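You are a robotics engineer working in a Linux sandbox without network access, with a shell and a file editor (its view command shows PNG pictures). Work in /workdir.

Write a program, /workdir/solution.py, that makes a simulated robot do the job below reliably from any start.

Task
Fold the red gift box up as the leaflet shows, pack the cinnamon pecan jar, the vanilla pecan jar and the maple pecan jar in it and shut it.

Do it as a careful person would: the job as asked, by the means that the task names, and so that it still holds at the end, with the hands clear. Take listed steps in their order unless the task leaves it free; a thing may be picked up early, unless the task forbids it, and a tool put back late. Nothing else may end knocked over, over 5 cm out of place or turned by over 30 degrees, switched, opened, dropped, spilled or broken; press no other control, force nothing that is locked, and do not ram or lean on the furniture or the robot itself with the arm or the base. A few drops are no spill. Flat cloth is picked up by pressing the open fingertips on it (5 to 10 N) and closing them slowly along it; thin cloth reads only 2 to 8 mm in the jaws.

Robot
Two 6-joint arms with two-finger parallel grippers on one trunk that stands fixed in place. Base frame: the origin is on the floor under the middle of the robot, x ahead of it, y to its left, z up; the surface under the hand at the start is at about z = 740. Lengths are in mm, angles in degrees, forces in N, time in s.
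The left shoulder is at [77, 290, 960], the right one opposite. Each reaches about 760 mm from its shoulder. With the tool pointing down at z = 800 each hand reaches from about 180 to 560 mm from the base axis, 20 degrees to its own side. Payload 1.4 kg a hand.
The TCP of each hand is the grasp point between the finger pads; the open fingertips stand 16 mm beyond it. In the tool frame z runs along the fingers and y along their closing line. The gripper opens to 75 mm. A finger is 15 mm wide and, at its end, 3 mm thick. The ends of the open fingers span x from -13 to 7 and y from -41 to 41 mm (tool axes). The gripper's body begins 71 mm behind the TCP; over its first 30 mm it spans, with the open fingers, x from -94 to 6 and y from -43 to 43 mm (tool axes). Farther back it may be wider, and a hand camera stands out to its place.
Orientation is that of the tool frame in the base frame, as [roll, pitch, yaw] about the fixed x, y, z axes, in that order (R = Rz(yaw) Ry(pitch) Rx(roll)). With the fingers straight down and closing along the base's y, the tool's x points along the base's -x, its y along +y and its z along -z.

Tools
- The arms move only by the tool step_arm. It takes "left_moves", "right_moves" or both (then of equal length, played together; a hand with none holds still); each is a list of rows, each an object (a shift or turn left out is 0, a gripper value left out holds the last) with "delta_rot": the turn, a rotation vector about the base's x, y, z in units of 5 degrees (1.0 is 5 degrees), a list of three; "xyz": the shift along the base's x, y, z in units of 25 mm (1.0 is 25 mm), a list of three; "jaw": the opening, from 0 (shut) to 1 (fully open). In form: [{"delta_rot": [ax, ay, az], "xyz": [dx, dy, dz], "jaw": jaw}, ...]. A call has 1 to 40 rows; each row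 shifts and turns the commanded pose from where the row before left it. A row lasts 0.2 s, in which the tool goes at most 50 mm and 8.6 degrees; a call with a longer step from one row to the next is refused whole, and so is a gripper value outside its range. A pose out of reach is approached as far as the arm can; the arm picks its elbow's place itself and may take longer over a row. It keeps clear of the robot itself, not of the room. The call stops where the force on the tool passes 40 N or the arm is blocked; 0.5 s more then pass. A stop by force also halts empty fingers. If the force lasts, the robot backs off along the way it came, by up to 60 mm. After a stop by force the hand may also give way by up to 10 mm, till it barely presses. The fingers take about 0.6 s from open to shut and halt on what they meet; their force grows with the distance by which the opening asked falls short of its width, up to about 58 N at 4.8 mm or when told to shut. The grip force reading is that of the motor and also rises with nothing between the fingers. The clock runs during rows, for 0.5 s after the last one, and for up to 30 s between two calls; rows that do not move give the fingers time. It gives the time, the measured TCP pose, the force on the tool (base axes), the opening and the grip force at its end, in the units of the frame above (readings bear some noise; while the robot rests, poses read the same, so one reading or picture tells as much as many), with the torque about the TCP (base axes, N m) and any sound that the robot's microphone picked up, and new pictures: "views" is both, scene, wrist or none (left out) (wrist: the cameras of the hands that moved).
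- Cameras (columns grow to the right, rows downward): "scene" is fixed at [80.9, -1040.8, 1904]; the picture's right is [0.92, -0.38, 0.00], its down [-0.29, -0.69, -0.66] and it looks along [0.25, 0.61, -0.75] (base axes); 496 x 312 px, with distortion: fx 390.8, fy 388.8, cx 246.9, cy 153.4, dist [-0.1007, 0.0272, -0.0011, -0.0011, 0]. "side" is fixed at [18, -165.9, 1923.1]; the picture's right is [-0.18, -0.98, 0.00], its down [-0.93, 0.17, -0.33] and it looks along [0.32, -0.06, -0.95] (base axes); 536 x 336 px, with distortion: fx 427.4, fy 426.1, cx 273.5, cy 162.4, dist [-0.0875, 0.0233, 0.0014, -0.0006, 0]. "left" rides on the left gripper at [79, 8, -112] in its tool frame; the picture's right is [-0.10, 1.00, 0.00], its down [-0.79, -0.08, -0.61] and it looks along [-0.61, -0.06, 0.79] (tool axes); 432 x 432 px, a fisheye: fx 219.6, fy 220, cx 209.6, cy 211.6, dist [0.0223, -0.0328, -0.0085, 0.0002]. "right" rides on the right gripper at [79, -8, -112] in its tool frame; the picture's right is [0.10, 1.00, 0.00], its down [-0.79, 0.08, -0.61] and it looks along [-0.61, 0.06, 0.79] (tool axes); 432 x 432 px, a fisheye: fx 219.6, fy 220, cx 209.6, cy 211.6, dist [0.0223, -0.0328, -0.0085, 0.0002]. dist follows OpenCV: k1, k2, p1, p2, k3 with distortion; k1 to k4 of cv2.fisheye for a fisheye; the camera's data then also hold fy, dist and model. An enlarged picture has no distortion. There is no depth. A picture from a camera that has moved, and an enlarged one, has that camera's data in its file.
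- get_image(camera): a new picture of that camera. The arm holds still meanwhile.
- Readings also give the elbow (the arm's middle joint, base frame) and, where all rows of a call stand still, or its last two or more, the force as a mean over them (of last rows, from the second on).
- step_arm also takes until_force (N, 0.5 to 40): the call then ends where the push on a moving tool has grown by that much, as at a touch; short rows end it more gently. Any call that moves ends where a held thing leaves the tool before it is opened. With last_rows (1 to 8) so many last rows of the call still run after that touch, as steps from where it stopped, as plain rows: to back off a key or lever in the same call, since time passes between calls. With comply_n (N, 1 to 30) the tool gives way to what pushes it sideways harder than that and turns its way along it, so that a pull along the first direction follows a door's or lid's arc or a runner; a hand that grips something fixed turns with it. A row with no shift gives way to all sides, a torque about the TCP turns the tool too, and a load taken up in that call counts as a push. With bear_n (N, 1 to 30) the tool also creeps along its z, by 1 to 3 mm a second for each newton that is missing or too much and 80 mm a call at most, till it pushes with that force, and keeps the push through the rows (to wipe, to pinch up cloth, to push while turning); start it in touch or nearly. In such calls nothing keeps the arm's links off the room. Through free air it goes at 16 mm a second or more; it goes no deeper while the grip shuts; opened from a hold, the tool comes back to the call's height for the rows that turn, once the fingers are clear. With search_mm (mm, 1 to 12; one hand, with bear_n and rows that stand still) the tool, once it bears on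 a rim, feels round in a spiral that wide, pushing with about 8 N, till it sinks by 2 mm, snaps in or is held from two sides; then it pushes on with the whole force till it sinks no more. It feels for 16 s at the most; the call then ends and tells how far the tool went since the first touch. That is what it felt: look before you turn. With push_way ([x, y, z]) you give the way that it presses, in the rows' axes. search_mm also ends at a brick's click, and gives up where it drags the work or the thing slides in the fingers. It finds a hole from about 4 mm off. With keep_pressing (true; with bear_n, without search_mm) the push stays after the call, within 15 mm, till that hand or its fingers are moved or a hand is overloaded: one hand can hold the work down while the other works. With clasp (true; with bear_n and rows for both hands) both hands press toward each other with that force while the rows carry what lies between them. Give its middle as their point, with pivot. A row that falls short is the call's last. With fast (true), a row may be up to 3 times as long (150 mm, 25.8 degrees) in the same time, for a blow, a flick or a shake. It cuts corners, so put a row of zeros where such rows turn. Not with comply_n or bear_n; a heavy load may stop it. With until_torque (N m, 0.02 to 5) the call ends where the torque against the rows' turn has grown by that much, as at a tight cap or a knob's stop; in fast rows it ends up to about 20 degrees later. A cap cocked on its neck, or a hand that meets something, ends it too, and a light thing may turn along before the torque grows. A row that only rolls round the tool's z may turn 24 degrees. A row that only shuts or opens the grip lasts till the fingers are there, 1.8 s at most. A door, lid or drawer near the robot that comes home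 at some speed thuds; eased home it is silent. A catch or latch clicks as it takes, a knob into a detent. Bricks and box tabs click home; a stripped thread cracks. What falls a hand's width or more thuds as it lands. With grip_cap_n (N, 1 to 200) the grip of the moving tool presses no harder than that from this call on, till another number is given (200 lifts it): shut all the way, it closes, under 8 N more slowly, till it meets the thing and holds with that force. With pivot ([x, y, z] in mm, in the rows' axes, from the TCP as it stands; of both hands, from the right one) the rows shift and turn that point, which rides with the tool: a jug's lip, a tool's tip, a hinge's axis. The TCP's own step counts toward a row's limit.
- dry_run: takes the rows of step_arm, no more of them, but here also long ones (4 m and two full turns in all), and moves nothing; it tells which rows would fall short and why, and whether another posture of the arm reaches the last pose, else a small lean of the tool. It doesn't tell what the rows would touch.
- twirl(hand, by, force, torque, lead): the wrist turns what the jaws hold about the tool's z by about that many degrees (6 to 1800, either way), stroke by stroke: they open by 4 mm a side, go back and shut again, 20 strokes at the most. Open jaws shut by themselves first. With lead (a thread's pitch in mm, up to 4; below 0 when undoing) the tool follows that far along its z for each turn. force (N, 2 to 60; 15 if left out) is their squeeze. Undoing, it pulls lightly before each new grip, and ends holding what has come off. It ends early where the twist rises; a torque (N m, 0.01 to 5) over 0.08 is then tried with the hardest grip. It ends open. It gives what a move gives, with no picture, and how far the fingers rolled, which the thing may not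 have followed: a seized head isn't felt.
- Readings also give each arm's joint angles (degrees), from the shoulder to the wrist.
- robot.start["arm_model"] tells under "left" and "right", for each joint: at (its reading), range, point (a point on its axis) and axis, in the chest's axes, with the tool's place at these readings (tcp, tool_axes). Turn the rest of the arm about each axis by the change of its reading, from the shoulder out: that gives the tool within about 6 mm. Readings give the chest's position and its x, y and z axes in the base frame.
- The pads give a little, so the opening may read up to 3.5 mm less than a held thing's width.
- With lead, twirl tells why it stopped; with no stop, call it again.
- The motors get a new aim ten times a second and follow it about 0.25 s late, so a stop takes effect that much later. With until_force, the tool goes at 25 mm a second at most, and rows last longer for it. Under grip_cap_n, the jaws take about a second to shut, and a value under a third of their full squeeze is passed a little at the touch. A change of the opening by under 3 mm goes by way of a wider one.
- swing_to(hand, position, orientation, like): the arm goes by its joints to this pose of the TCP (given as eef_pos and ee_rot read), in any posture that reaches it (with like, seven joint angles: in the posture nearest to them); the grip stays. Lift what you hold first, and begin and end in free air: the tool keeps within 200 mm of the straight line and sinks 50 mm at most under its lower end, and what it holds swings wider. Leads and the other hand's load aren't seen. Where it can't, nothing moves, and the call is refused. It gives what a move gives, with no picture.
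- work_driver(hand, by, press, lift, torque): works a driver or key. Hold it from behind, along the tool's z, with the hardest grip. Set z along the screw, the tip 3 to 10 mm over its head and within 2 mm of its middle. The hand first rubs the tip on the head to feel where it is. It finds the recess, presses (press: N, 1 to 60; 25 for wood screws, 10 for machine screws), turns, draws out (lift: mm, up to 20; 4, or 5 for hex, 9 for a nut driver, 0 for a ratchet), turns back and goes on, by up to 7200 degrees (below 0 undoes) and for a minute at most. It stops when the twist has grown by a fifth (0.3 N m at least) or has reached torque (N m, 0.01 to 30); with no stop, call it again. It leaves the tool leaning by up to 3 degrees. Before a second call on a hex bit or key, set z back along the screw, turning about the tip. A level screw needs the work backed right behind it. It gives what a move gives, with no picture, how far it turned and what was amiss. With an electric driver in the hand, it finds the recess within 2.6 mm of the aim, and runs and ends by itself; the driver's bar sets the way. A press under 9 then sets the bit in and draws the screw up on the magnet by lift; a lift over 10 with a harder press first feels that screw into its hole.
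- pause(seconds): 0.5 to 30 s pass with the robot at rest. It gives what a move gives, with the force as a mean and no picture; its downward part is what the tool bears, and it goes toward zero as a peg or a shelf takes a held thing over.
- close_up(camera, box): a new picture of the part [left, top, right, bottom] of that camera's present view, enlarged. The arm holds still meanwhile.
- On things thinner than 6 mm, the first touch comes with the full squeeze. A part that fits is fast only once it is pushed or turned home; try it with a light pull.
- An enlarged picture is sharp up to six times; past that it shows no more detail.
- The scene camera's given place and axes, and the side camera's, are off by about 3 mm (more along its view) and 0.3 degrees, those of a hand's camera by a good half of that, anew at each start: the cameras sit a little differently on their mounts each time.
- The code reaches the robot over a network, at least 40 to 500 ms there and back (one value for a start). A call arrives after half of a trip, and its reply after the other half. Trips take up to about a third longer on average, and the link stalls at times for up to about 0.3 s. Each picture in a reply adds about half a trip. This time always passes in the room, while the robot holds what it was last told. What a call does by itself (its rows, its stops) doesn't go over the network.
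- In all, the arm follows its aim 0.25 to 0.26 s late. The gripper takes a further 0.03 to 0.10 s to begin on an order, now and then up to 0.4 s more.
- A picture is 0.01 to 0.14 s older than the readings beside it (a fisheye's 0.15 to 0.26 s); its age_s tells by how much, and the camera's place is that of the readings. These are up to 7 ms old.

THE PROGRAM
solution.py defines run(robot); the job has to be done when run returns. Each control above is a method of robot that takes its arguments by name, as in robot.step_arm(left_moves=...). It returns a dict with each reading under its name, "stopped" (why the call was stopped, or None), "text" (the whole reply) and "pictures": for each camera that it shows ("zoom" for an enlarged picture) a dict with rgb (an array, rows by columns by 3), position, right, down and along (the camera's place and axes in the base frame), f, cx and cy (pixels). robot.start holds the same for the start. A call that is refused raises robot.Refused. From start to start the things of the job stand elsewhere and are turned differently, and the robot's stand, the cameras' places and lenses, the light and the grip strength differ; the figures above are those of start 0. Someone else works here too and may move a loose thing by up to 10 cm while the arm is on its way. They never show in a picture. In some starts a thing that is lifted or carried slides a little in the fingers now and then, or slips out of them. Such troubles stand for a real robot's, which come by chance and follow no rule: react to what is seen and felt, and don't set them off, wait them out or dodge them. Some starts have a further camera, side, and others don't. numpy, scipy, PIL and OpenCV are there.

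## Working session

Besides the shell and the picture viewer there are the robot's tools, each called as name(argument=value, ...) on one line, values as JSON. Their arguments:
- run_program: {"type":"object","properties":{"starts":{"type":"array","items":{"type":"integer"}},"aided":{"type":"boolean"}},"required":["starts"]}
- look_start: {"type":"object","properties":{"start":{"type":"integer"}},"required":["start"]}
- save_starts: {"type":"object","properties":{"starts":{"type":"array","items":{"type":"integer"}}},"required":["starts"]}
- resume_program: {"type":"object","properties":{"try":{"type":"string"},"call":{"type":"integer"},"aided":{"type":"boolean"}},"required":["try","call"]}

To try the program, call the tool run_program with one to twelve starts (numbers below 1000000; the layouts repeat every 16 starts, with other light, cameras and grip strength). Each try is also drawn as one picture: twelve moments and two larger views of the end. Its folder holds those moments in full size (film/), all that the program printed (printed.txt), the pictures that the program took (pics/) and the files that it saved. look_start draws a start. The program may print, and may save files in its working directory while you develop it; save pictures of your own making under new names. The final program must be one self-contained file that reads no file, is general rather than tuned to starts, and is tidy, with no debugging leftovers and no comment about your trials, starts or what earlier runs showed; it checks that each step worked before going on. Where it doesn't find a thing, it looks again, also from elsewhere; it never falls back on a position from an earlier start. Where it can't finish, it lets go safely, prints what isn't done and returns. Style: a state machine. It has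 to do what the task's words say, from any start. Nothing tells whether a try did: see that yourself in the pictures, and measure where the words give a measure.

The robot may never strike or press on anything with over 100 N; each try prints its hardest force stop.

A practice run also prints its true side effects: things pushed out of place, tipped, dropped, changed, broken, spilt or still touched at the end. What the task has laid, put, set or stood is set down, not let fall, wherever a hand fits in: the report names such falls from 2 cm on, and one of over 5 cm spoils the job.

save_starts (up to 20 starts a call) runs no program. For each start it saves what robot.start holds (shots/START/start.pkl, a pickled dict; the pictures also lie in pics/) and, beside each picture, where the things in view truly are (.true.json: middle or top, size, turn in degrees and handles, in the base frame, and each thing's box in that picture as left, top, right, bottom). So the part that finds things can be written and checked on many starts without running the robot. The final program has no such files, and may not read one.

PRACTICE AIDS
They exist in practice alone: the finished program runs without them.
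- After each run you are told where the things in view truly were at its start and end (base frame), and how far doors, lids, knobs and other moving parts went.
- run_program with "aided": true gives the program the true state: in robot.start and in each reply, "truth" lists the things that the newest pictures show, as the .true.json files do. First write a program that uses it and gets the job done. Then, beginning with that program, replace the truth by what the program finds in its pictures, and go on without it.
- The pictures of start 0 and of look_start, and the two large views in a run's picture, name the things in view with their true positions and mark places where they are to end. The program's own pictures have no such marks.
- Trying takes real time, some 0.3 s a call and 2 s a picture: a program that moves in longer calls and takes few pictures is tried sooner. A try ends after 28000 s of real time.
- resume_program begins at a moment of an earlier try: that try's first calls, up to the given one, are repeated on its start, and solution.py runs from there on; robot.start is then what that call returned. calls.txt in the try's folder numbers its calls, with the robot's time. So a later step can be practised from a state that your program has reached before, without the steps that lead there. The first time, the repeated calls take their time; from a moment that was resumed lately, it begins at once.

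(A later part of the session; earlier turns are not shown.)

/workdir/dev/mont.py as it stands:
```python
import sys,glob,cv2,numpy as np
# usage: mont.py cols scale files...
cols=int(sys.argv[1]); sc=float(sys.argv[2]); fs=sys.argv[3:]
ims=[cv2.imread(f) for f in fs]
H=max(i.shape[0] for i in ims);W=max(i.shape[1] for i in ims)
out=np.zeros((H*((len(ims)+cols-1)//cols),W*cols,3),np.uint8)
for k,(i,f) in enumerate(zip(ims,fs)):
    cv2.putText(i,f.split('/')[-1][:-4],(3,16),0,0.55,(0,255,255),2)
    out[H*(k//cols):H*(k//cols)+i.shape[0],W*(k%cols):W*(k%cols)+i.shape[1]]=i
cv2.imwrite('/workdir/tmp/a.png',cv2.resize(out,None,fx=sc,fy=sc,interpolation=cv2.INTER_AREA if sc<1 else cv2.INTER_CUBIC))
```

```bash
cd /workdir && cat dev/exp.py dev/fold.py mk.sh show.sh
```

```text
import copy
np.set_printoptions(precision=1, suppress=True, linewidth=200)
LOG = open('log.txt', 'w')
def print(*a): LOG.write(' '.join(str(x) for x in a) + '\n'); LOG.flush()
NAMES = {'front wall': 'front', 'back wall': 'back', 'lid': 'lid', 'tuck flap': 'flap'}
for _a, _b in (('left', 'L'), ('right', 'R')):
    NAMES.update({_a + ' ' + k: v + _b for k, v in {'outer wall': 'outer', 'wall top': 'top', 'inner wall': 'inner', 'front ear': 'fear', 'back ear': 'bear', 'lid wing': 'wing'}.items()})
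class Spy:
    def __init__(s, robot): s._r = robot; s.start = robot.start; s.Refused = robot.Refused; s.n = 0; s.T = {}; s.note(robot.start)
    def note(s, r):
        for t in r.get('truth') or []: s.T[t['name']] = t
        for line in (r.get('text') or '').split('\n'):
            if 'click' in line or line and not line.startswith(('taken', 'time', 'left_', 'right_', 'chest', 'left joints', 'right joints', 'truth', 'stops so far')) and 'picture' not in line[:40] and 'times; it has' not in line: print('   >', s.n, line.replace('the force on the tool changed by as much as was asked', 'TOUCH').split('; the commanded')[0][:170])
    def __getattr__(s, k):
        def f(**kw):
            r = getattr(s._r, k)(**kw); s.n += 1; s.note(r); return r
        return f
    def angles(s): return {NAMES[k[13:]]: t['now'] for k, t in s.T.items() if k[13:] in NAMES}
    def box(s):
        t = s.T['red gift box']; return Box(t['centre'][0], t['centre'][1], t['yaw'] + 90, s.angles())
def zoom(rig, name, P, half):
    c = rig.fixed[name]; u = c.project(P); w = half * c.f[0] / np.linalg.norm(P - c.pos); H, W = c.size
    return rig.robot.close_up(camera=name, box=[int(max(u[0] - w * 1.6, 0)), int(max(u[1] - w, 0)), int(min(u[0] + w * 1.6, W)), int(min(u[1] + w, H))])['pictures']['zoom']
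def snap(rig, tag, P=(20, 0, 40), half=170, cams=('scene',), wrists=(), expect={}):
    sp = rig.robot; b = rig.box; old = dict(b.ang); sp.T = {k: v for k, v in sp.T.items() if k[13:] not in NAMES}; got = {}
    tell(rig, tag, b)
    for c in cams: got[c] = Cam(zoom(rig, c, b.world(P), half))
    for h in wrists: got[h] = rig.wrist(h)
    for k, c in got.items(): cv2.imwrite('%03d_%s_%s.png' % (sp.n, tag, k), c.rgb[:336, :, ::-1])
    new = sp.angles(); old.update(expect); old.update(new)
    if 'red gift box' in sp.T:
        t = sp.T['red gift box']; b.x, b.y, b.yaw, b.ang = t['centre'][0], t['centre'][1], t['yaw'] + 90, old
        print('#', sp.n, tag, 't', rig.r.get('time'), 'box', *[int(v) for v in t['centre'] + [t['yaw'] + 90, t['tilt']]], ' '.join('%s=%d' % (k, v) for k, v in sorted(new.items()) if abs(v) > 1.5))
    pickle.dump((got, b, new), open('%03d_%s.pkl' % (sp.n, tag), 'wb'))
def tell(rig, tag, box):
    o = ''
    for n, h in rig.hands.items():
        if np.abs(h.read[0] - getattr(h, 'told', 0)).max() < .5 and h.push[2] == 0: continue
        h.told = h.read[0]; p = h.point(); f = lambda v: ','.join('%d' % round(x) for x in v)
        o += ' | %s %s e %s F %s o%d' % (n[0], f(box.local(p)), f((p - h.aim[0] - 16 * h.aim[1][:, 2]) @ box.R), f(h.force @ box.R), h.opening)
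    print('  ', tag + o)
def record(rig):
    with open('joints.pkl', 'ab') as f:
        for n, h in rig.hands.items(): pickle.dump((n, h.q, h.read, h.cmd, h.force, rig.r[n + '_moment'], h.push), f)
def keep(rig, name='state'):
    pickle.dump((rig.hands, rig.fixed, rig.box, rig.robot.n), open('%s.pkl' % name, 'wb')); print('KEEP', name, rig.robot.n)
def begin(robot, saved=None):
    sp = Spy(robot)
    if saved:
        rig = Rig.__new__(Rig); rig.robot = sp; rig.hands, rig.fixed, rig.box, sp.n = pickle.load(open('/workdir/runs/' + saved + '.pkl', 'rb')); rig.take(sp.pause(seconds=.5)); return rig
    rig = Rig(sp); rig.fixed = {k: Cam(v) for k, v in robot.start['pictures'].items() if k not in HANDS}
    for c in rig.fixed.values(): c.size = c.rgb.shape[:2]; c.rgb = None
    box = rig.box = sp.box()
    def look():
        for n, h in rig.hands.items():
            c = rig.wrist(n); c0 = copy.copy(c)
            _, _, cov, hits = fit_box([c], box, np.zeros(19), [(15, 5)], (30, 24, 16, 10, 6, 4, 3))
            if hits[0] > 80: print('cal', n, hits, h.learn(c0, c, cov[0]))
    for x, y, z, a, b_, c_ in ((330, 130, 900, 0, 0, 0), (330, 100, 830, -30, 0, -50), (400, 130, 830, -10, -30, 20), (280, 150, 830, 15, 15, -20), (330, 140, 830, 0, 0, -80)):
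        rig.go({rig.hands[n]: [(V(x, sg * y + box.y / 2, z), rx(sg * a) @ ry(b_) @ rz(sg * c_) @ DOWN, 0, np.zeros(3))] for n, sg in (('left', 1), ('right', -1))}); look()
    for h in rig.hands.values(): print(h.cal)
    return rig
def relook(rig, hands):
    for h in hands:
        c = rig.wrist(h.name); c0 = copy.copy(c); _, _, cov, hits = fit_box([c], rig.box, np.zeros(19), [(5, 2)])
        if hits[0] > 50:
            aim = h.aim; print('   relook', h.name, hits, h.learn(c0, c, cov[0])); rig.go({h: [(*aim, h.jaw, h.push)]})
def run(robot):
    rig = begin(robot, SAVED)
    try: trial(rig, rig.box, rig.hands['left'], rig.hands['right'])
    except Trouble as e: print('TROUBLE', e); snap(rig, 'trouble'); keep(rig, 'trouble')
def cs(a): return np.cos(np.radians(a)), np.sin(np.radians(a))
def crease_moment(width, angle):
    """N mm that a crease of this width takes at its first fold to that angle."""
    return 0.02 * width * min(angle, 5.7 + 0.43 * angle)

def hold(rig, h, x, y, height=40, **attitude):
    rig.travel({h: goal(rig.box, h, (x, y, 13), **attitude)}, height); return rig.land([h], 10, 27)

class Hinge:
    """A crease that lies on the table, as one hand works on it."""
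    def __init__(s, rig, hand, name, point, outward, length, width, aside=0):
        s.aside = aside; s.box, s.hand, s.name, s.point, s.out, s.length, s.width = rig.box, hand, name, V(*point, 1.5), V(*outward, 0), length, width
    @property
    def angle(s): return s.box.ang[s.name] + (s.box.ang['top' + s.name[-1]] if s.name.startswith('inner') else 0)
    def along(s, angle): c, n = cs(angle); return s.out * c + UP * n
    def goal(s, p, angle, jaw=0, across=0, push=(0, 0, 0)):
        """The fingertips at p from the crease, the tool in line with a panel at that angle; across picks a point toward the inner finger."""
        if s.out[0]: return goal(s.box, s.hand, s.point + p, s.aside, 90 - angle, -90, jaw, (0, across, 16), push)
        return goal(s.box, s.hand, s.point + p, 90 - angle, s.aside, 0, jaw, (0, -across, 16), push)
    def snap(s, rig, tag, angle): snap(rig, s.name + '_' + tag, s.point * (1, s.hand.side, 15), 100, expect={s.name: angle})

def pry(rig, hinges, height=40):
    """Pinches flat panels between edge and crease and rocks them up."""
    hands = [c.hand for c in hinges]; wide = min(hinges[0].length + 11, 75); length = hinges[0].length
    rig.travel({c.hand: c.goal(c.out * length / 2 + 10 * UP, 87.5, wide) for c in hinges}, height); relook(rig, hands); rig.settle(hands)
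    above = {h: h.aim[0][2] for h in hands}; rig.land(hands, 10, 20); z = {h: h.aim[0][2] - above[h] + 11.5 for h in hands}
    def go(steps, **options):
        rig.go({c.hand: [c.goal((z[c.hand] + up) * UP - c.out * (gap - length) / 2, angle, gap if gap == wide else gap - 12, gap / 2, -press * UP) for angle, gap, press, up in steps] for c in hinges}, **options)
    for low, top, press in ((87.5, 118, 20), (89, 120, 14), (89, 120, 12)):
        go([(low, wide, press * .7, 0)] * 2 + [(low, length, press, 0)] * 5, grip_cap_n=12)
        go([(a, length, press, 0) for a in (89, 91, 93, 96, top)], turn=4); tell(rig, 'rocked', rig.box)
        go([(top, wide, 8, 0)] * 2)
    go([(100, wide, 0, 30)], grip_cap_n=200)
    for c in hinges: c.snap(rig, 'pried', 18)

def clamp(rig, hinges, height=40):
    """Takes slightly raised panels by their edges and brings them up to 55 degrees."""
    hands = [c.hand for c in hinges]; ready, shut, lift = {}, {}, {}
    for c in hinges:
        h = c.hand; start = c.angle; edge = c.length * c.along(start) - 1.5 * UP
        depth = min((edge[2] - 6) / c.along(55)[2], 18); tip = edge - depth * c.along(55); c.reach = c.length - depth
        ready[h] = c.goal(tip + c.out * (5 + depth * cs(55)[0]), 55, 30, -15)
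        shut[h] = [c.goal(tip, 55, 30, -15)] + [c.goal(tip, 55, 20, -10)] * 2 + [c.goal(tip, 55, 0, -10)]
        lift[h] = [c.goal(c.length * c.along(a) - depth * c.along(55), 55, 0, -w) for a, w in zip(np.linspace(start, 55, 6), np.linspace(6, 0, 6))]
    rig.travel(ready, height); relook(rig, hands); rig.settle(hands)
    rig.go(shut, step=6); tell(rig, 'shut', rig.box); rig.go(lift)

def swing(rig, c, *angles):
    path = [a for a0, a1 in zip(angles, angles[1:]) for a in np.linspace(a0, a1, int(abs(a1 - a0) / 7.5) + 2)]
    rig.go({c.hand: [c.goal(c.reach * c.along(a), a) for a in path]})

def let_go(rig, c, angle):
    rig.go({c.hand: [c.goal(c.reach * c.along(angle), angle, 30)] * 3 + [c.goal((c.length + 15) * c.along(angle), angle, 30)]})

def push_over(rig, hinges, top, lean=70, height=85):
    """Presses standing panels over with the tips of the shut fingers, and lets them come back."""
    def at(c, a, load, gap=0):
        r = c.length - 12; normal = c.along(a + 90)
        return c.goal(r * c.along(a) - (4.5 + gap) * normal - 3 * UP, lean, push=load * normal * crease_moment(c.width, a) / r)
    rig.travel({c.hand: at(c, c.box.ang[c.name], 0, 12) for c in hinges}, height)
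    rig.go({c.hand: [at(c, a, min(k / 8, 1)) for k, a in enumerate(np.linspace(c.box.ang[c.name], top, 16))] for c in hinges})
    for c in hinges: c.snap(rig, 'over', top)
    rest = .57 * (top - 10)
    rig.go({c.hand: [at(c, a, k, 10 * (1 - k) ** 3) for a, k in zip(np.linspace(top, rest, 8), np.linspace(.8, 0, 8))] for c in hinges})
    rig.shift({c.hand: 35 * UP for c in hinges})
    for c in hinges: c.snap(rig, 'rest', rest)

def drag(rig, target):
    box = rig.box; hands = list(rig.hands.values()); att = dict(out=10, back=10)
    rig.travel({h: goal(box, h, (20, 85, 13), **att) for h in hands}, 60); rig.land(hands, 10, 12)
    grips = {h: (box.local(h.aim[0]), box.R.T @ h.aim[1]) for h in hands}; a = V(box.x, box.y, box.yaw); paths = {h: [] for h in hands}
    for t in np.linspace(0, 1, 5):
        b, ahead = Box(*(a + t * (target - a))), Box(*(a + (t + .01) * (target - a)))
        for h, (p, R) in grips.items(): paths[h].append((b.world(p), b.R @ R, 0, 5 * unit(ahead.world(p) - b.world(p)) - 12 * UP))
    rig.go(paths, step=15); tell(rig, 'dragged', box); rig.shift({h: 0 * UP for h in hands}, push=-12 * UP); rig.shift({h: 25 * UP for h in hands}, push=0 * UP, step=10)

def twist_ears(rig, place, top):
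    box = rig.box; L, R = hands = list(rig.hands.values()); start = {L: box.ang['fearL'], R: box.ang['fearR']}; wall = box.ang['front']
    def g(h, a, jaw, at=box, wall=wall, spin=None):
        c, s = cs(a); return goal(at, h, V(-56.5, 100, 1.5) + ry(wall - 90) @ V(36 * s, 36 * c, 38), back=90 - wall, spin=min(90 - a, 74), jaw=jaw)
    rig.travel({h: g(h, start[h], 60) for h in hands}, 85)
    rig.go({h: [g(h, a, jaw) for a, jaw in zip(np.linspace(start[h], max(start[h], 16), 6), (50, 40, 28, 16, 8, 0))] for h in hands})
    arc = lambda *a: [v for a0, a1 in zip(a, a[1:]) for v in np.linspace(a0, a1, 6)[1:]]
    rig.go({h: [g(h, a, 0) for a in arc(max(start[h], 16), 72)] + [g(h, 72, 0, place)] for h in hands})
    box.x, box.y, box.yaw = place.x, place.y, place.yaw
    rig.go({L: [g(L, a, 0, place) for a in arc(72, 115, top)]}); snap(rig, 'topL', expect=dict(fearL=top, fearR=85))
    rig.go({L: [g(L, a, 0, place) for a in arc(top, 115, 76)]}); rig.go({R: [g(R, a, 0, place) for a in arc(72, 115, top)]}); snap(rig, 'topR', expect=dict(fearL=85, fearR=top))
    rig.go({R: [g(R, a, 0, place) for a in arc(top, 120, 85)]})
    rig.go({h: [g(h, 85, 40, place)] * 3 for h in hands}); rig.shift({h: 50 * UP for h in hands}); snap(rig, 'ears', expect=dict(fearL=88, fearR=88))

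def flap_point(outer, curl, reach, proud=0):
    """The point of a side flap's inner wall at that reach, proud of its outer face."""
    ray = lambda a: V(0, *cs(a))
    return V(0, 103.2, 1.5) + 65 * ray(outer) + 6.9 * ray(outer + curl / 2) + reach * ray(outer + curl) + proud * ray(outer + curl - 90)

def raise_sides(rig):
    box = rig.box; hinges = [Hinge(rig, h, 'inner' + h.name[0].upper(), (0, 174), (0, 1), 64.2, 107) for h in rig.hands.values()]
    for _ in range(3):
        low = [c for c in hinges if c.angle < 12]
        if low: pry(rig, low, 90)
    keep(rig, 'sidepried'); clamp(rig, hinges)
    def g(c, outer, curl, jaw=0, off=0): return goal(box, c.hand, flap_point(outer, curl, c.reach + off), 90 - outer - curl, jaw=jaw)
    rig.go({c.hand: [g(c, a, max(55 - a, 4)) for a in range(0, 90, 8)] for c in hinges}); snap(rig, 'sides', expect=dict(outerL=88, outerR=88, topL=7, topR=7, innerL=7, innerR=7))
    rig.go({c.hand: [g(c, a, 8) for a in range(80, 45, -8)] + [g(c, 48, 8, 30)] * 3 + [g(c, 48, 8, 30, 35)] for c in hinges}); snap(rig, 'sidesfree', expect=dict(outerL=45, outerR=45))

def raise_back(rig, first, second):
    box = rig.box
    def g(h, wall, lean, jaw=0, off=0):
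        return goal(box, h, V(56.5, 100, 0) + ry(-wall) @ V(40, 0, 28) + off * ry(-lean) @ UP, back=lean, jaw=jaw)
    rig.travel({first: g(first, 0, 0, 30), second: g(second, 55, 18, 30, 50)}, 125)
    rig.go({first: [g(first, 0, 0)] + [g(first, a, a) for a in np.linspace(0, 57, 8)]}); snap(rig, 'back55', expect=dict(back=55))
    rig.go({second: [g(second, 55, 18, 30)]}); rig.go({second: [g(second, 55, 18)]})
    rig.go({first: [g(first, 57, 57, 30)] * 3 + [g(first, 57, 45, 30, 70)]})
    rig.go({second: [g(second, a, a - 37) for a in np.linspace(55, 89, 6)]}); snap(rig, 'back90', expect=dict(back=89))

def roll(rig, h, between=None):
    box = rig.box; k = h.name[0].upper(); outer0, curl0 = box.ang['outer' + k], box.ang['top' + k] + box.ang['inner' + k]
    def g(outer, curl, gap=0, jaw=None, down=0, press=0):
        lean = min(np.clip(105 - outer - curl, 30, 50), (180 - curl) / 2); p = flap_point(outer, curl, 45, 1.5 + 3 * (outer + curl < 150)) + V(20, gap, -down)
        w = np.clip((104.2 - p[1]) / cs(lean)[0], 8, 75) if curl > 85 else np.interp(outer + curl, (70, 140), (0, 60))
        return goal(box, h, p, lean, 43, jaw=w if jaw is None else jaw, on=(0, -w / 2, 16), push=-.55 * press * UP)
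    def see(outer, curl): snap(rig, 'roll%s%d' % (k, curl), (0, 90 * h.side, 40), 70, ('scene' if h.side < 0 else 'side',), expect={'outer' + k: outer, 'top' + k: curl / 2, 'inner' + k: curl / 2})
    rig.travel({h: g(outer0, curl0, 32)}, 135)
    rig.go({h: [g(a, c) for a, c in zip(np.linspace(outer0, 90, 7), np.interp(range(7), (0, 3, 6), (curl0, curl0 + 15, 70)))] + [g(90, 90)]})
    if between: between()
    rig.go({h: [g(90, c, press=3) for c in list(range(95, 141, 7)) + list(range(145, 181, 7))]}); see(90, 179)
    for press in (22, 28, 34):
        rig.go({h: [g(90, 180, down=4, press=press)]}, step=3); see(90, 180)
        if h.force[2] > 24: break
    rig.go({h: [g(90, 180, down=4, press=10)]})

def wings(rig, place, closure=42):
    box = Box.of(rig.box.vec()); L, R = hands = list(rig.hands.values()); first = 98 - box.ang['back']
    def g(h, wing, lid, jaw=0, off=0, at=place):
        k = 'wing' + h.name[0].upper(); (Q, t), (A, _) = (frames({'back': box.ang['back'], 'lid': a, k: wing})[k] for a in (lid, max(lid, first * (1 - wing / 90))))
        R = at.R @ A @ ry(90) @ rx(-np.interp(wing, (0, 90), (36, 30)) * h.side) @ rz(-90 * h.side) @ DOWN
        return at.world(Q @ V(196, 133 * h.side, 0) + t) - (16 + off) * R[:, 2], R, jaw, np.zeros(3)
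    def f(lid, flap, jaw=0, off=0, side=0):
        Q, t = frames({'back': box.ang['back'], 'lid': lid, 'flap': flap})['flap']; R = place.R @ Q @ ry(90) @ rx(-30) @ rz(-90) @ DOWN
        return place.world(Q @ V(268, 45 + side, 0) + t) - (16 + off) * R[:, 2], R, jaw, np.zeros(3)
    def see(tag, **expect): snap(rig, tag, (0, 0, 140), 70, cams=('side',), expect=expect)
    def leave(h):
        rig.go({h: [g(h, 92, closure, 16)] * 3 + [g(h, 92, closure, 16, 40)]}); rig.shift({h: V(0, 90 * h.side, 10)})
    rig.travel({h: g(h, 0, 0, 40, 30, box) for h in hands}, 150)
    rig.go({h: [g(h, 0, a, jaw, 0, box) for a, jaw in ((0, 40), (0, 20), (0, 12), (first, 12), (first, 0))] for h in hands})
    rig.go({h: [g(h, a, np.interp(a, (0, 50), (first, 8))) for a in np.linspace(0, 97, 13)] + [g(h, 97, a) for a in np.linspace(8, closure, 6)] for h in hands}); see('wings', wingL=96, wingR=96, lid=closure)
    leave(L); rig.go({L: [f(closure - 3, 0, 50, 35, 60), f(closure - 3, 0, 50, 35)]}); rig.settle([L])
    rig.go({L: [f(closure - 3, 0, 50), f(closure - 3, 0, 20)] + [f(closure, 0)] * 2}); see('flap0', wingL=87)
    leave(R); see('rgone', wingR=87)
    rig.go({L: [f(a, 0) for a in np.linspace(closure, 66, 5)]}); see('lid66', lid=66)
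    rig.go({L: [f(58, 0), f(58, 0, 40), f(58, 0, 40), f(58, 0, 40, 40), f(58, 0, 40, 40, 100)]}); see('lidfree', lid=55)

def pin(rig, h):
    def g(y, z): return goal(rig.box, h, (-5, y, z), 48, 5, 0, 10, (0, -5, 16))
    rig.go({h: [g(125, 71)]}); rig.settle([h]); rig.go({h: [g(98.5, 71)]}); rig.settle([h]); rig.land([h], 3, 22); tell(rig, 'pinned', rig.box)

def tuck(rig, h):
    box = Box.of(rig.box.vec()); lid0, flap0 = box.ang['lid'], box.ang['flap']
    def spots(lid, flap, off=0):
        F = frames({'back': box.ang['back'], 'lid': lid, 'flap': flap})
        return F['flap'][0] @ V(272, 0, -1.5 - off) + F['flap'][1], F['lid'][0] @ V(191, 0, -1.5) + F['lid'][1]
    def g(lid, flap, off=0):
        B, A = spots(lid, flap, off + 2 * (lid + flap < 90)); w = min(np.linalg.norm(A - B), 70, 10 + 1.5 * max(lid, 0))
        back = np.degrees(np.arctan2((A - B)[2], (A - B)[0])) if flap > 95 else 21
        c, s = cs(180 - box.ang['back'] - lid - flap); load = crease_moment(175, flap) / 60 * np.interp(flap, (95, 106), (1, 0))
        return goal(box, h, B, np.interp(lid, (0, 45), (20, 0)), back, -90, w, (0, -w / 2, 16), -load * V(s, 0, c))
    def press(lid, jaw, force): return goal(box, h, spots(lid, 90)[1], 0, 5, -90, jaw, (0, jaw / 2, 16), -force * UP)
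    def see(tag, lid, flap): snap(rig, tag, (-30, 0, 120), 40, ('side',), expect=dict(lid=lid, flap=flap))
    p, R, jaw, push = g(lid0, flap0, 12); rig.go({h: [(p + box.R @ V(0, 150 * h.side, 0), R, jaw, push), (p, R, jaw, push)]}); rig.settle([h])
    for k in range(4):
        rig.go({h: [g(np.interp(f, (0, 95), (lid0, 52)), f) for f in np.linspace(24 * k, 24 * k + 23, 4)[1:]]}); see('flap%d' % (24 * k + 23), 52, 24 * k + 23)
    rig.go({h: [g(52, f) for f in (100, 104, 108, 108)]}); see('flap108', 52, 108)
    rig.go({h: [g(a, 108) for a in (58, 64, 69, 74)]}); see('flapin', 74, 108)
    rig.go({h: [press(74, 75, 2)] * 2}); see('flapfree', 68, 105)
    rig.go({h: [press(a, 75, 4) for a in (80, 86, 92, 97)]}); see('pressed', 90, 90)
    rig.shift({h: V(0, 60 * h.side, 80)}, push=0 * UP); see('shut', 90, 90)

def pack(rig, h, xy, slot, turn):
    box = rig.box; spot = Box(xy[0], xy[1], turn)
    def g(z, jaw): return goal(spot, h, (0, 0, z), 0, 28, 0, jaw, (0, 0, 0))
    def p(z, jaw): return goal(box, h, (2, slot, z), 28, 0, -90, jaw, (0, 0, 0))
    def gate(jaw): return goal(box, h, (-20, 250, 105), 28, 0, -90, jaw, (0, 0, 0))
    rig.go({h: [gate(75)]}); rig.travel({h: g(75, 75)}, 95); rig.go({h: [g(27, 75)]}); rig.settle([h]); rig.go({h: [g(27, 0)]}, grip_cap_n=30); tell(rig, 'jar', box)
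    rig.go({h: [g(105, 0), gate(0), p(105, 0)]}); rig.settle([h]); rig.go({h: [p(30, 0)]}, step=15); tell(rig, 'set', box)
    rig.go({h: [p(30, 57)] * 3 + [p(110, 57)]}, grip_cap_n=200); snap(rig, 'packed', (0, 0, 40), 100, ('side',))

def carry(rig, hands, place):
    box = rig.box
    rig.go({h: [(place.world(box.local(h.aim[0])), place.R @ box.R.T @ h.aim[1], h.jaw, h.push)] for h in hands}, step=15, turn=4)
    box.x, box.y, box.yaw = place.x, place.y, place.yaw
#!/bin/bash
# mk.sh seconds files...
L=$1; shift
(sed "s/LIMIT/$L/" /workdir/dev/dog.py; for f in "$@"; do cat /workdir/dev/$f.py; done) > /workdir/solution.py; python3 -m py_compile /workdir/solution.py; date
#!/bin/bash
# show.sh cols scale glob
cd /workdir; d=$(ls -d runs/* | tail -1); date; echo $d; grep -v '^cal' $d/log.txt | cut -c1-220 | tail -${N:-70}; [ -n "$1" ] && python3 dev/mont.py $1 $2 $d/${3:-[0-9]*}.png
```

resume_program(try="047_start9", call=348, aided=true)

```text
start 9: the program ran to its end; ended at 652 s after 56 calls; force stops 0; side effects: none; picture: runs/051_start9/film.png
truly, at the start (base frame, mm): red gift box middle [388.0, 30.0, 741.0], turned -82.0 degrees; cinnamon pecan jar middle [518.0, 240.0, 761.0], turned -59.0 degrees; red gift box inside top [392.0, 31.0, 743.0], turned -82.0 degrees; vanilla pecan jar middle [604.0, 217.0, 761.0], turned 11.0 degrees; maple pecan jar middle [361.0, -273.0, 761.0], turned -90.0 degrees; red gift box right front ear middle [319.0, -106.0, 741.0], turned to -0.0 degrees (shut 90.0, open 0.0); red gift box right outer wall middle [407.0, -104.0, 741.0], turned to -0.0 degrees (shut 90.0, open 0.0); red gift box front wall middle [300.0, 18.0, 741.0], turned to 0.0 degrees (shut 90.0, open 0.0); red gift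 box right wall top middle [412.0, -140.0, 741.0], turned to 0.0 degrees (shut 90.0, open 0.0); red gift box right inner wall middle [417.0, -175.0, 741.0], turned to 0.0 degrees (shut 90.0, open 0.0); red gift box right back ear middle [492.0, -81.0, 741.0], turned to 0.0 degrees (shut 90.0, open 0.0); large flame ring middle [355.0, 380.0, 749.0], turned -81.0 degrees; red gift box back wall middle [476.0, 43.0, 741.0], turned to -0.0 degrees (shut 90.0, open 0.0); red gift box left front ear middle [284.0, 142.0, 741.0], turned to -0.0 degrees (shut 90.0, open 0.0); red gift box left outer wall middle [369.0, 165.0, 741.0], turned to -0.0 degrees (shut 90.0, open 0.0); red gift box right lid wing middle [579.0, -60.0, 741.0], turned to 0.0 degrees (shut 90.0, open 0.0)
truly, at the end (base frame, mm): red gift box middle [428.0, 9.0, 741.0], turned -89.0 degrees; cinnamon pecan jar middle [425.0, -45.0, 764.0], turned -110.0 degrees; red gift box inside top [432.0, 9.0, 743.0], turned -89.0 degrees; vanilla pecan jar middle [419.0, 10.0, 764.0], turned -58.0 degrees; maple pecan jar middle [424.0, 64.0, 764.0], turned -77.0 degrees; large flame ring middle [355.0, 380.0, 749.0], turned -81.0 degrees; ramekin middle [495.0, -320.0, 763.0], turned -86.0 degrees; red gift box left front ear middle [393.0, 109.0, 774.0], turned to 89.5 degrees (shut 90.0, open 0.0); red gift box right front ear middle [397.0, -91.0, 774.0], turned to 89.5 degrees (shut 90.0, open 0.0); red gift box left wall top middle [426.0, 110.0, 807.0], turned to 78.9 degrees (shut 90.0, open 0.0); red gift box right wall top middle [430.0, -91.0, 807.0], turned to 80.9 degrees (shut 90.0, open 0.0); red gift box left lid wing middle [431.0, 102.0, 815.0], turned to 88.3 degrees (shut 90.0, open 0.0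); red gift box right lid wing middle [434.0, -83.0, 815.0], turned to 88.3 degrees (shut 90.0, open 0.0); red gift box left outer wall middle [426.0, 113.0, 774.0], turned to 89.6 degrees (shut 90.0, open 0.0); red gift box right outer wall middle [430.0, -94.0, 774.0], turned to 89.6 degrees (shut 90.0, open 0.0); red gift box left inner wall middle [426.0, 106.0, 776.0], turned to 100.4 degrees (shut 90.0, open 0.0)
truly, parts that move: red gift box right front ear turns from 90 (shut) to 0 (open) degrees: -0 at the start, -0 to 89.5 on the way, 89.5 at the end; red gift box right outer wall turns from 90 (shut) to 0 (open) degrees: -0 at the start, -0 to 89.6 on the way, 89.6 at the end; red gift box front wall turns from 90 (shut) to 0 (open) degrees: 0 at the start, 0 to 87.4 on the way, 87.3 at the end; red gift box right wall top turns from 90 (shut) to 0 (open) degrees: 0 at the start, 0 to 81.2 on the way, 80.9 at the end; red gift box right inner wall turns from 90 (shut) to 0 (open) degrees: 0 at the start, 0 to 98.4 on the way, 98.4 at the end; red gift box right back ear turns from 90 (shut) to 0 (open) degrees: 0 at the start, 0 to 89.6 on the way, 89.5 at the end; red gift box back wall turns from 90 (shut) to 0 (open) degrees: -0 at the start, -0 to 84.7 on the way, 83.7 at the end; red gift box left front ear turns from 90 (shut) to 0 (open) degrees: -0 at the start, -0 to 89.5 on the way, 89.5 at the end
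```

```bash
cd /workdir && ./show.sh 5 0.7 | sed 's/ \(bear\|fear\|inner\|outer\|top\)[LR]=[0-9]*//g'
```

```text
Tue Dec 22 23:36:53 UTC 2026
runs/051_start9
   wings | l -25,88,106 e 0,0,3 F 1,0,2 o1 | r -19,-85,108 e 3,0,4 F -2,-1,4 o2
# 355 wings t 584.9 box 426 -6 743 4 1 lid=38 wingL=89 wingR=100
   flap0 | l -10,51,191 e 7,-1,5 F 3,0,1 o2 | r -17,-80,105 e 1,0,2 F -1,-1,2 o2
# 361 flap0 t 596.4 box 427 -3 742 1 0 back=84 flap=4 front=87 lid=37 wingL=86 wingR=97
   rgone | r -51,-177,131 e 2,-1,1 F 2,1,-1 o15
# 364 rgone t 600.2 box 427 -3 742 1 0 flap=3 lid=37 wingL=86 wingR=86
   lid66 | l -57,47,150 e 5,-3,9 F 0,-1,3 o2
# 366 lid66 t 602.6 box 423 -5 742 0 0 flap=6 front=87 lid=59 wingL=88 wingR=88
   lidfree | l -71,171,183 e 4,1,3 F 2,-1,1 o40
# 368 lidfree t 605.7 box 423 -5 741 0 0 wingL=86 wingR=86
   pinned | l -71,171,182 e 4,1,2 F 0,0,-1 o40 | r -10,-136,6 e -5,-34,-34 F -1,-3,9 o10
KEEP flap 380
   flap23 | l -25,0,165 e 0,0,-2 F 3,-4,2 o69 | r -10,-136,6 e -5,-34,-34 F 0,-3,10 o10
# 384 flap23 t 626.4 box 423 -4 741 0 0 back=84 front=87 lid=35 wingL=86 wingR=86
   flap47 | l -25,-2,153 e 2,-1,3 F 0,0,5 o69 | r -10,-137,6 e -5,-34,-34 F -1,-3,9 o10
# 386 flap47 t 628.3 box 423 -4 741 0 0 back=84 front=87 lid=37 wingL=86 wingR=86
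   flap71 | l -18,-2,136 e 5,-1,1 F 0,0,2 o67 | r -10,-137,6 e -5,-34,-34 F -1,-4,10 o10
# 388 flap71 t 630.8 box 423 -4 741 0 0 back=84 front=87 lid=41 wingL=87 wingR=87
   flap95 | l -8,-4,127 e 9,-3,6 F -3,-2,7 o57 | r -10,-136,6 e -5,-34,-34 F -1,-4,8 o10
# 390 flap95 t 632.8 box 427 -5 741 2 0 back=84 front=87 lid=46 wingL=87 wingR=87
   flap108 | l -7,-2,115 e 9,-3,5 F 2,-3,5 o50 | r -19,-135,6 e -6,-33,-34 F -1,-4,9 o10
# 392 flap108 t 635.2 box 432 -6 741 3 0 back=83 flap=-5 front=87 lid=56 wingL=88 wingR=88
   flapin | l -22,-4,87 e 9,-7,8 F 3,-5,2 o50 | r -26,-133,6 e -7,-33,-34 F -1,-5,9 o10
# 394 flapin t 637.4 box 432 -6 741 3 0 back=83 front=87 lid=74 wingL=88 wingR=88
   flapfree | l -33,1,95 e 14,-2,5 F -3,3,5 o75 | r -26,-133,6 e -7,-33,-34 F -1,-4,9 o10
# 396 flapfree t 639.7 box 432 -5 741 3 0 back=83 flap=-10 front=87 lid=71 wingL=88 wingR=88
   pressed | l -39,0,69 e 14,-3,7 F -1,-1,10 o75 | r -26,-134,6 e -7,-33,-34 F -1,-4,10 o10
# 398 pressed t 641.9 box 432 -5 741 3 0 flap=-41 front=87 lid=93 wingL=89 wingR=89
   shut | l -47,62,141 e 3,-1,-1 F 2,-4,0 o75 | r -26,-134,6 e -7,-33,-34 F -1,-6,11 o10
# 400 shut t 644.0 box 428 9 741 1 0 flap=-18 front=87 lid=64 wingL=88 wingR=88
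   end | l -150,400,151 e 0,0,1 F -2,-1,0 o0 | r -148,-400,148 e 2,0,-2 F 3,0,0 o0
# 404 end t 647.5 box 428 9 741 1 0 wingL=88 wingR=88
```

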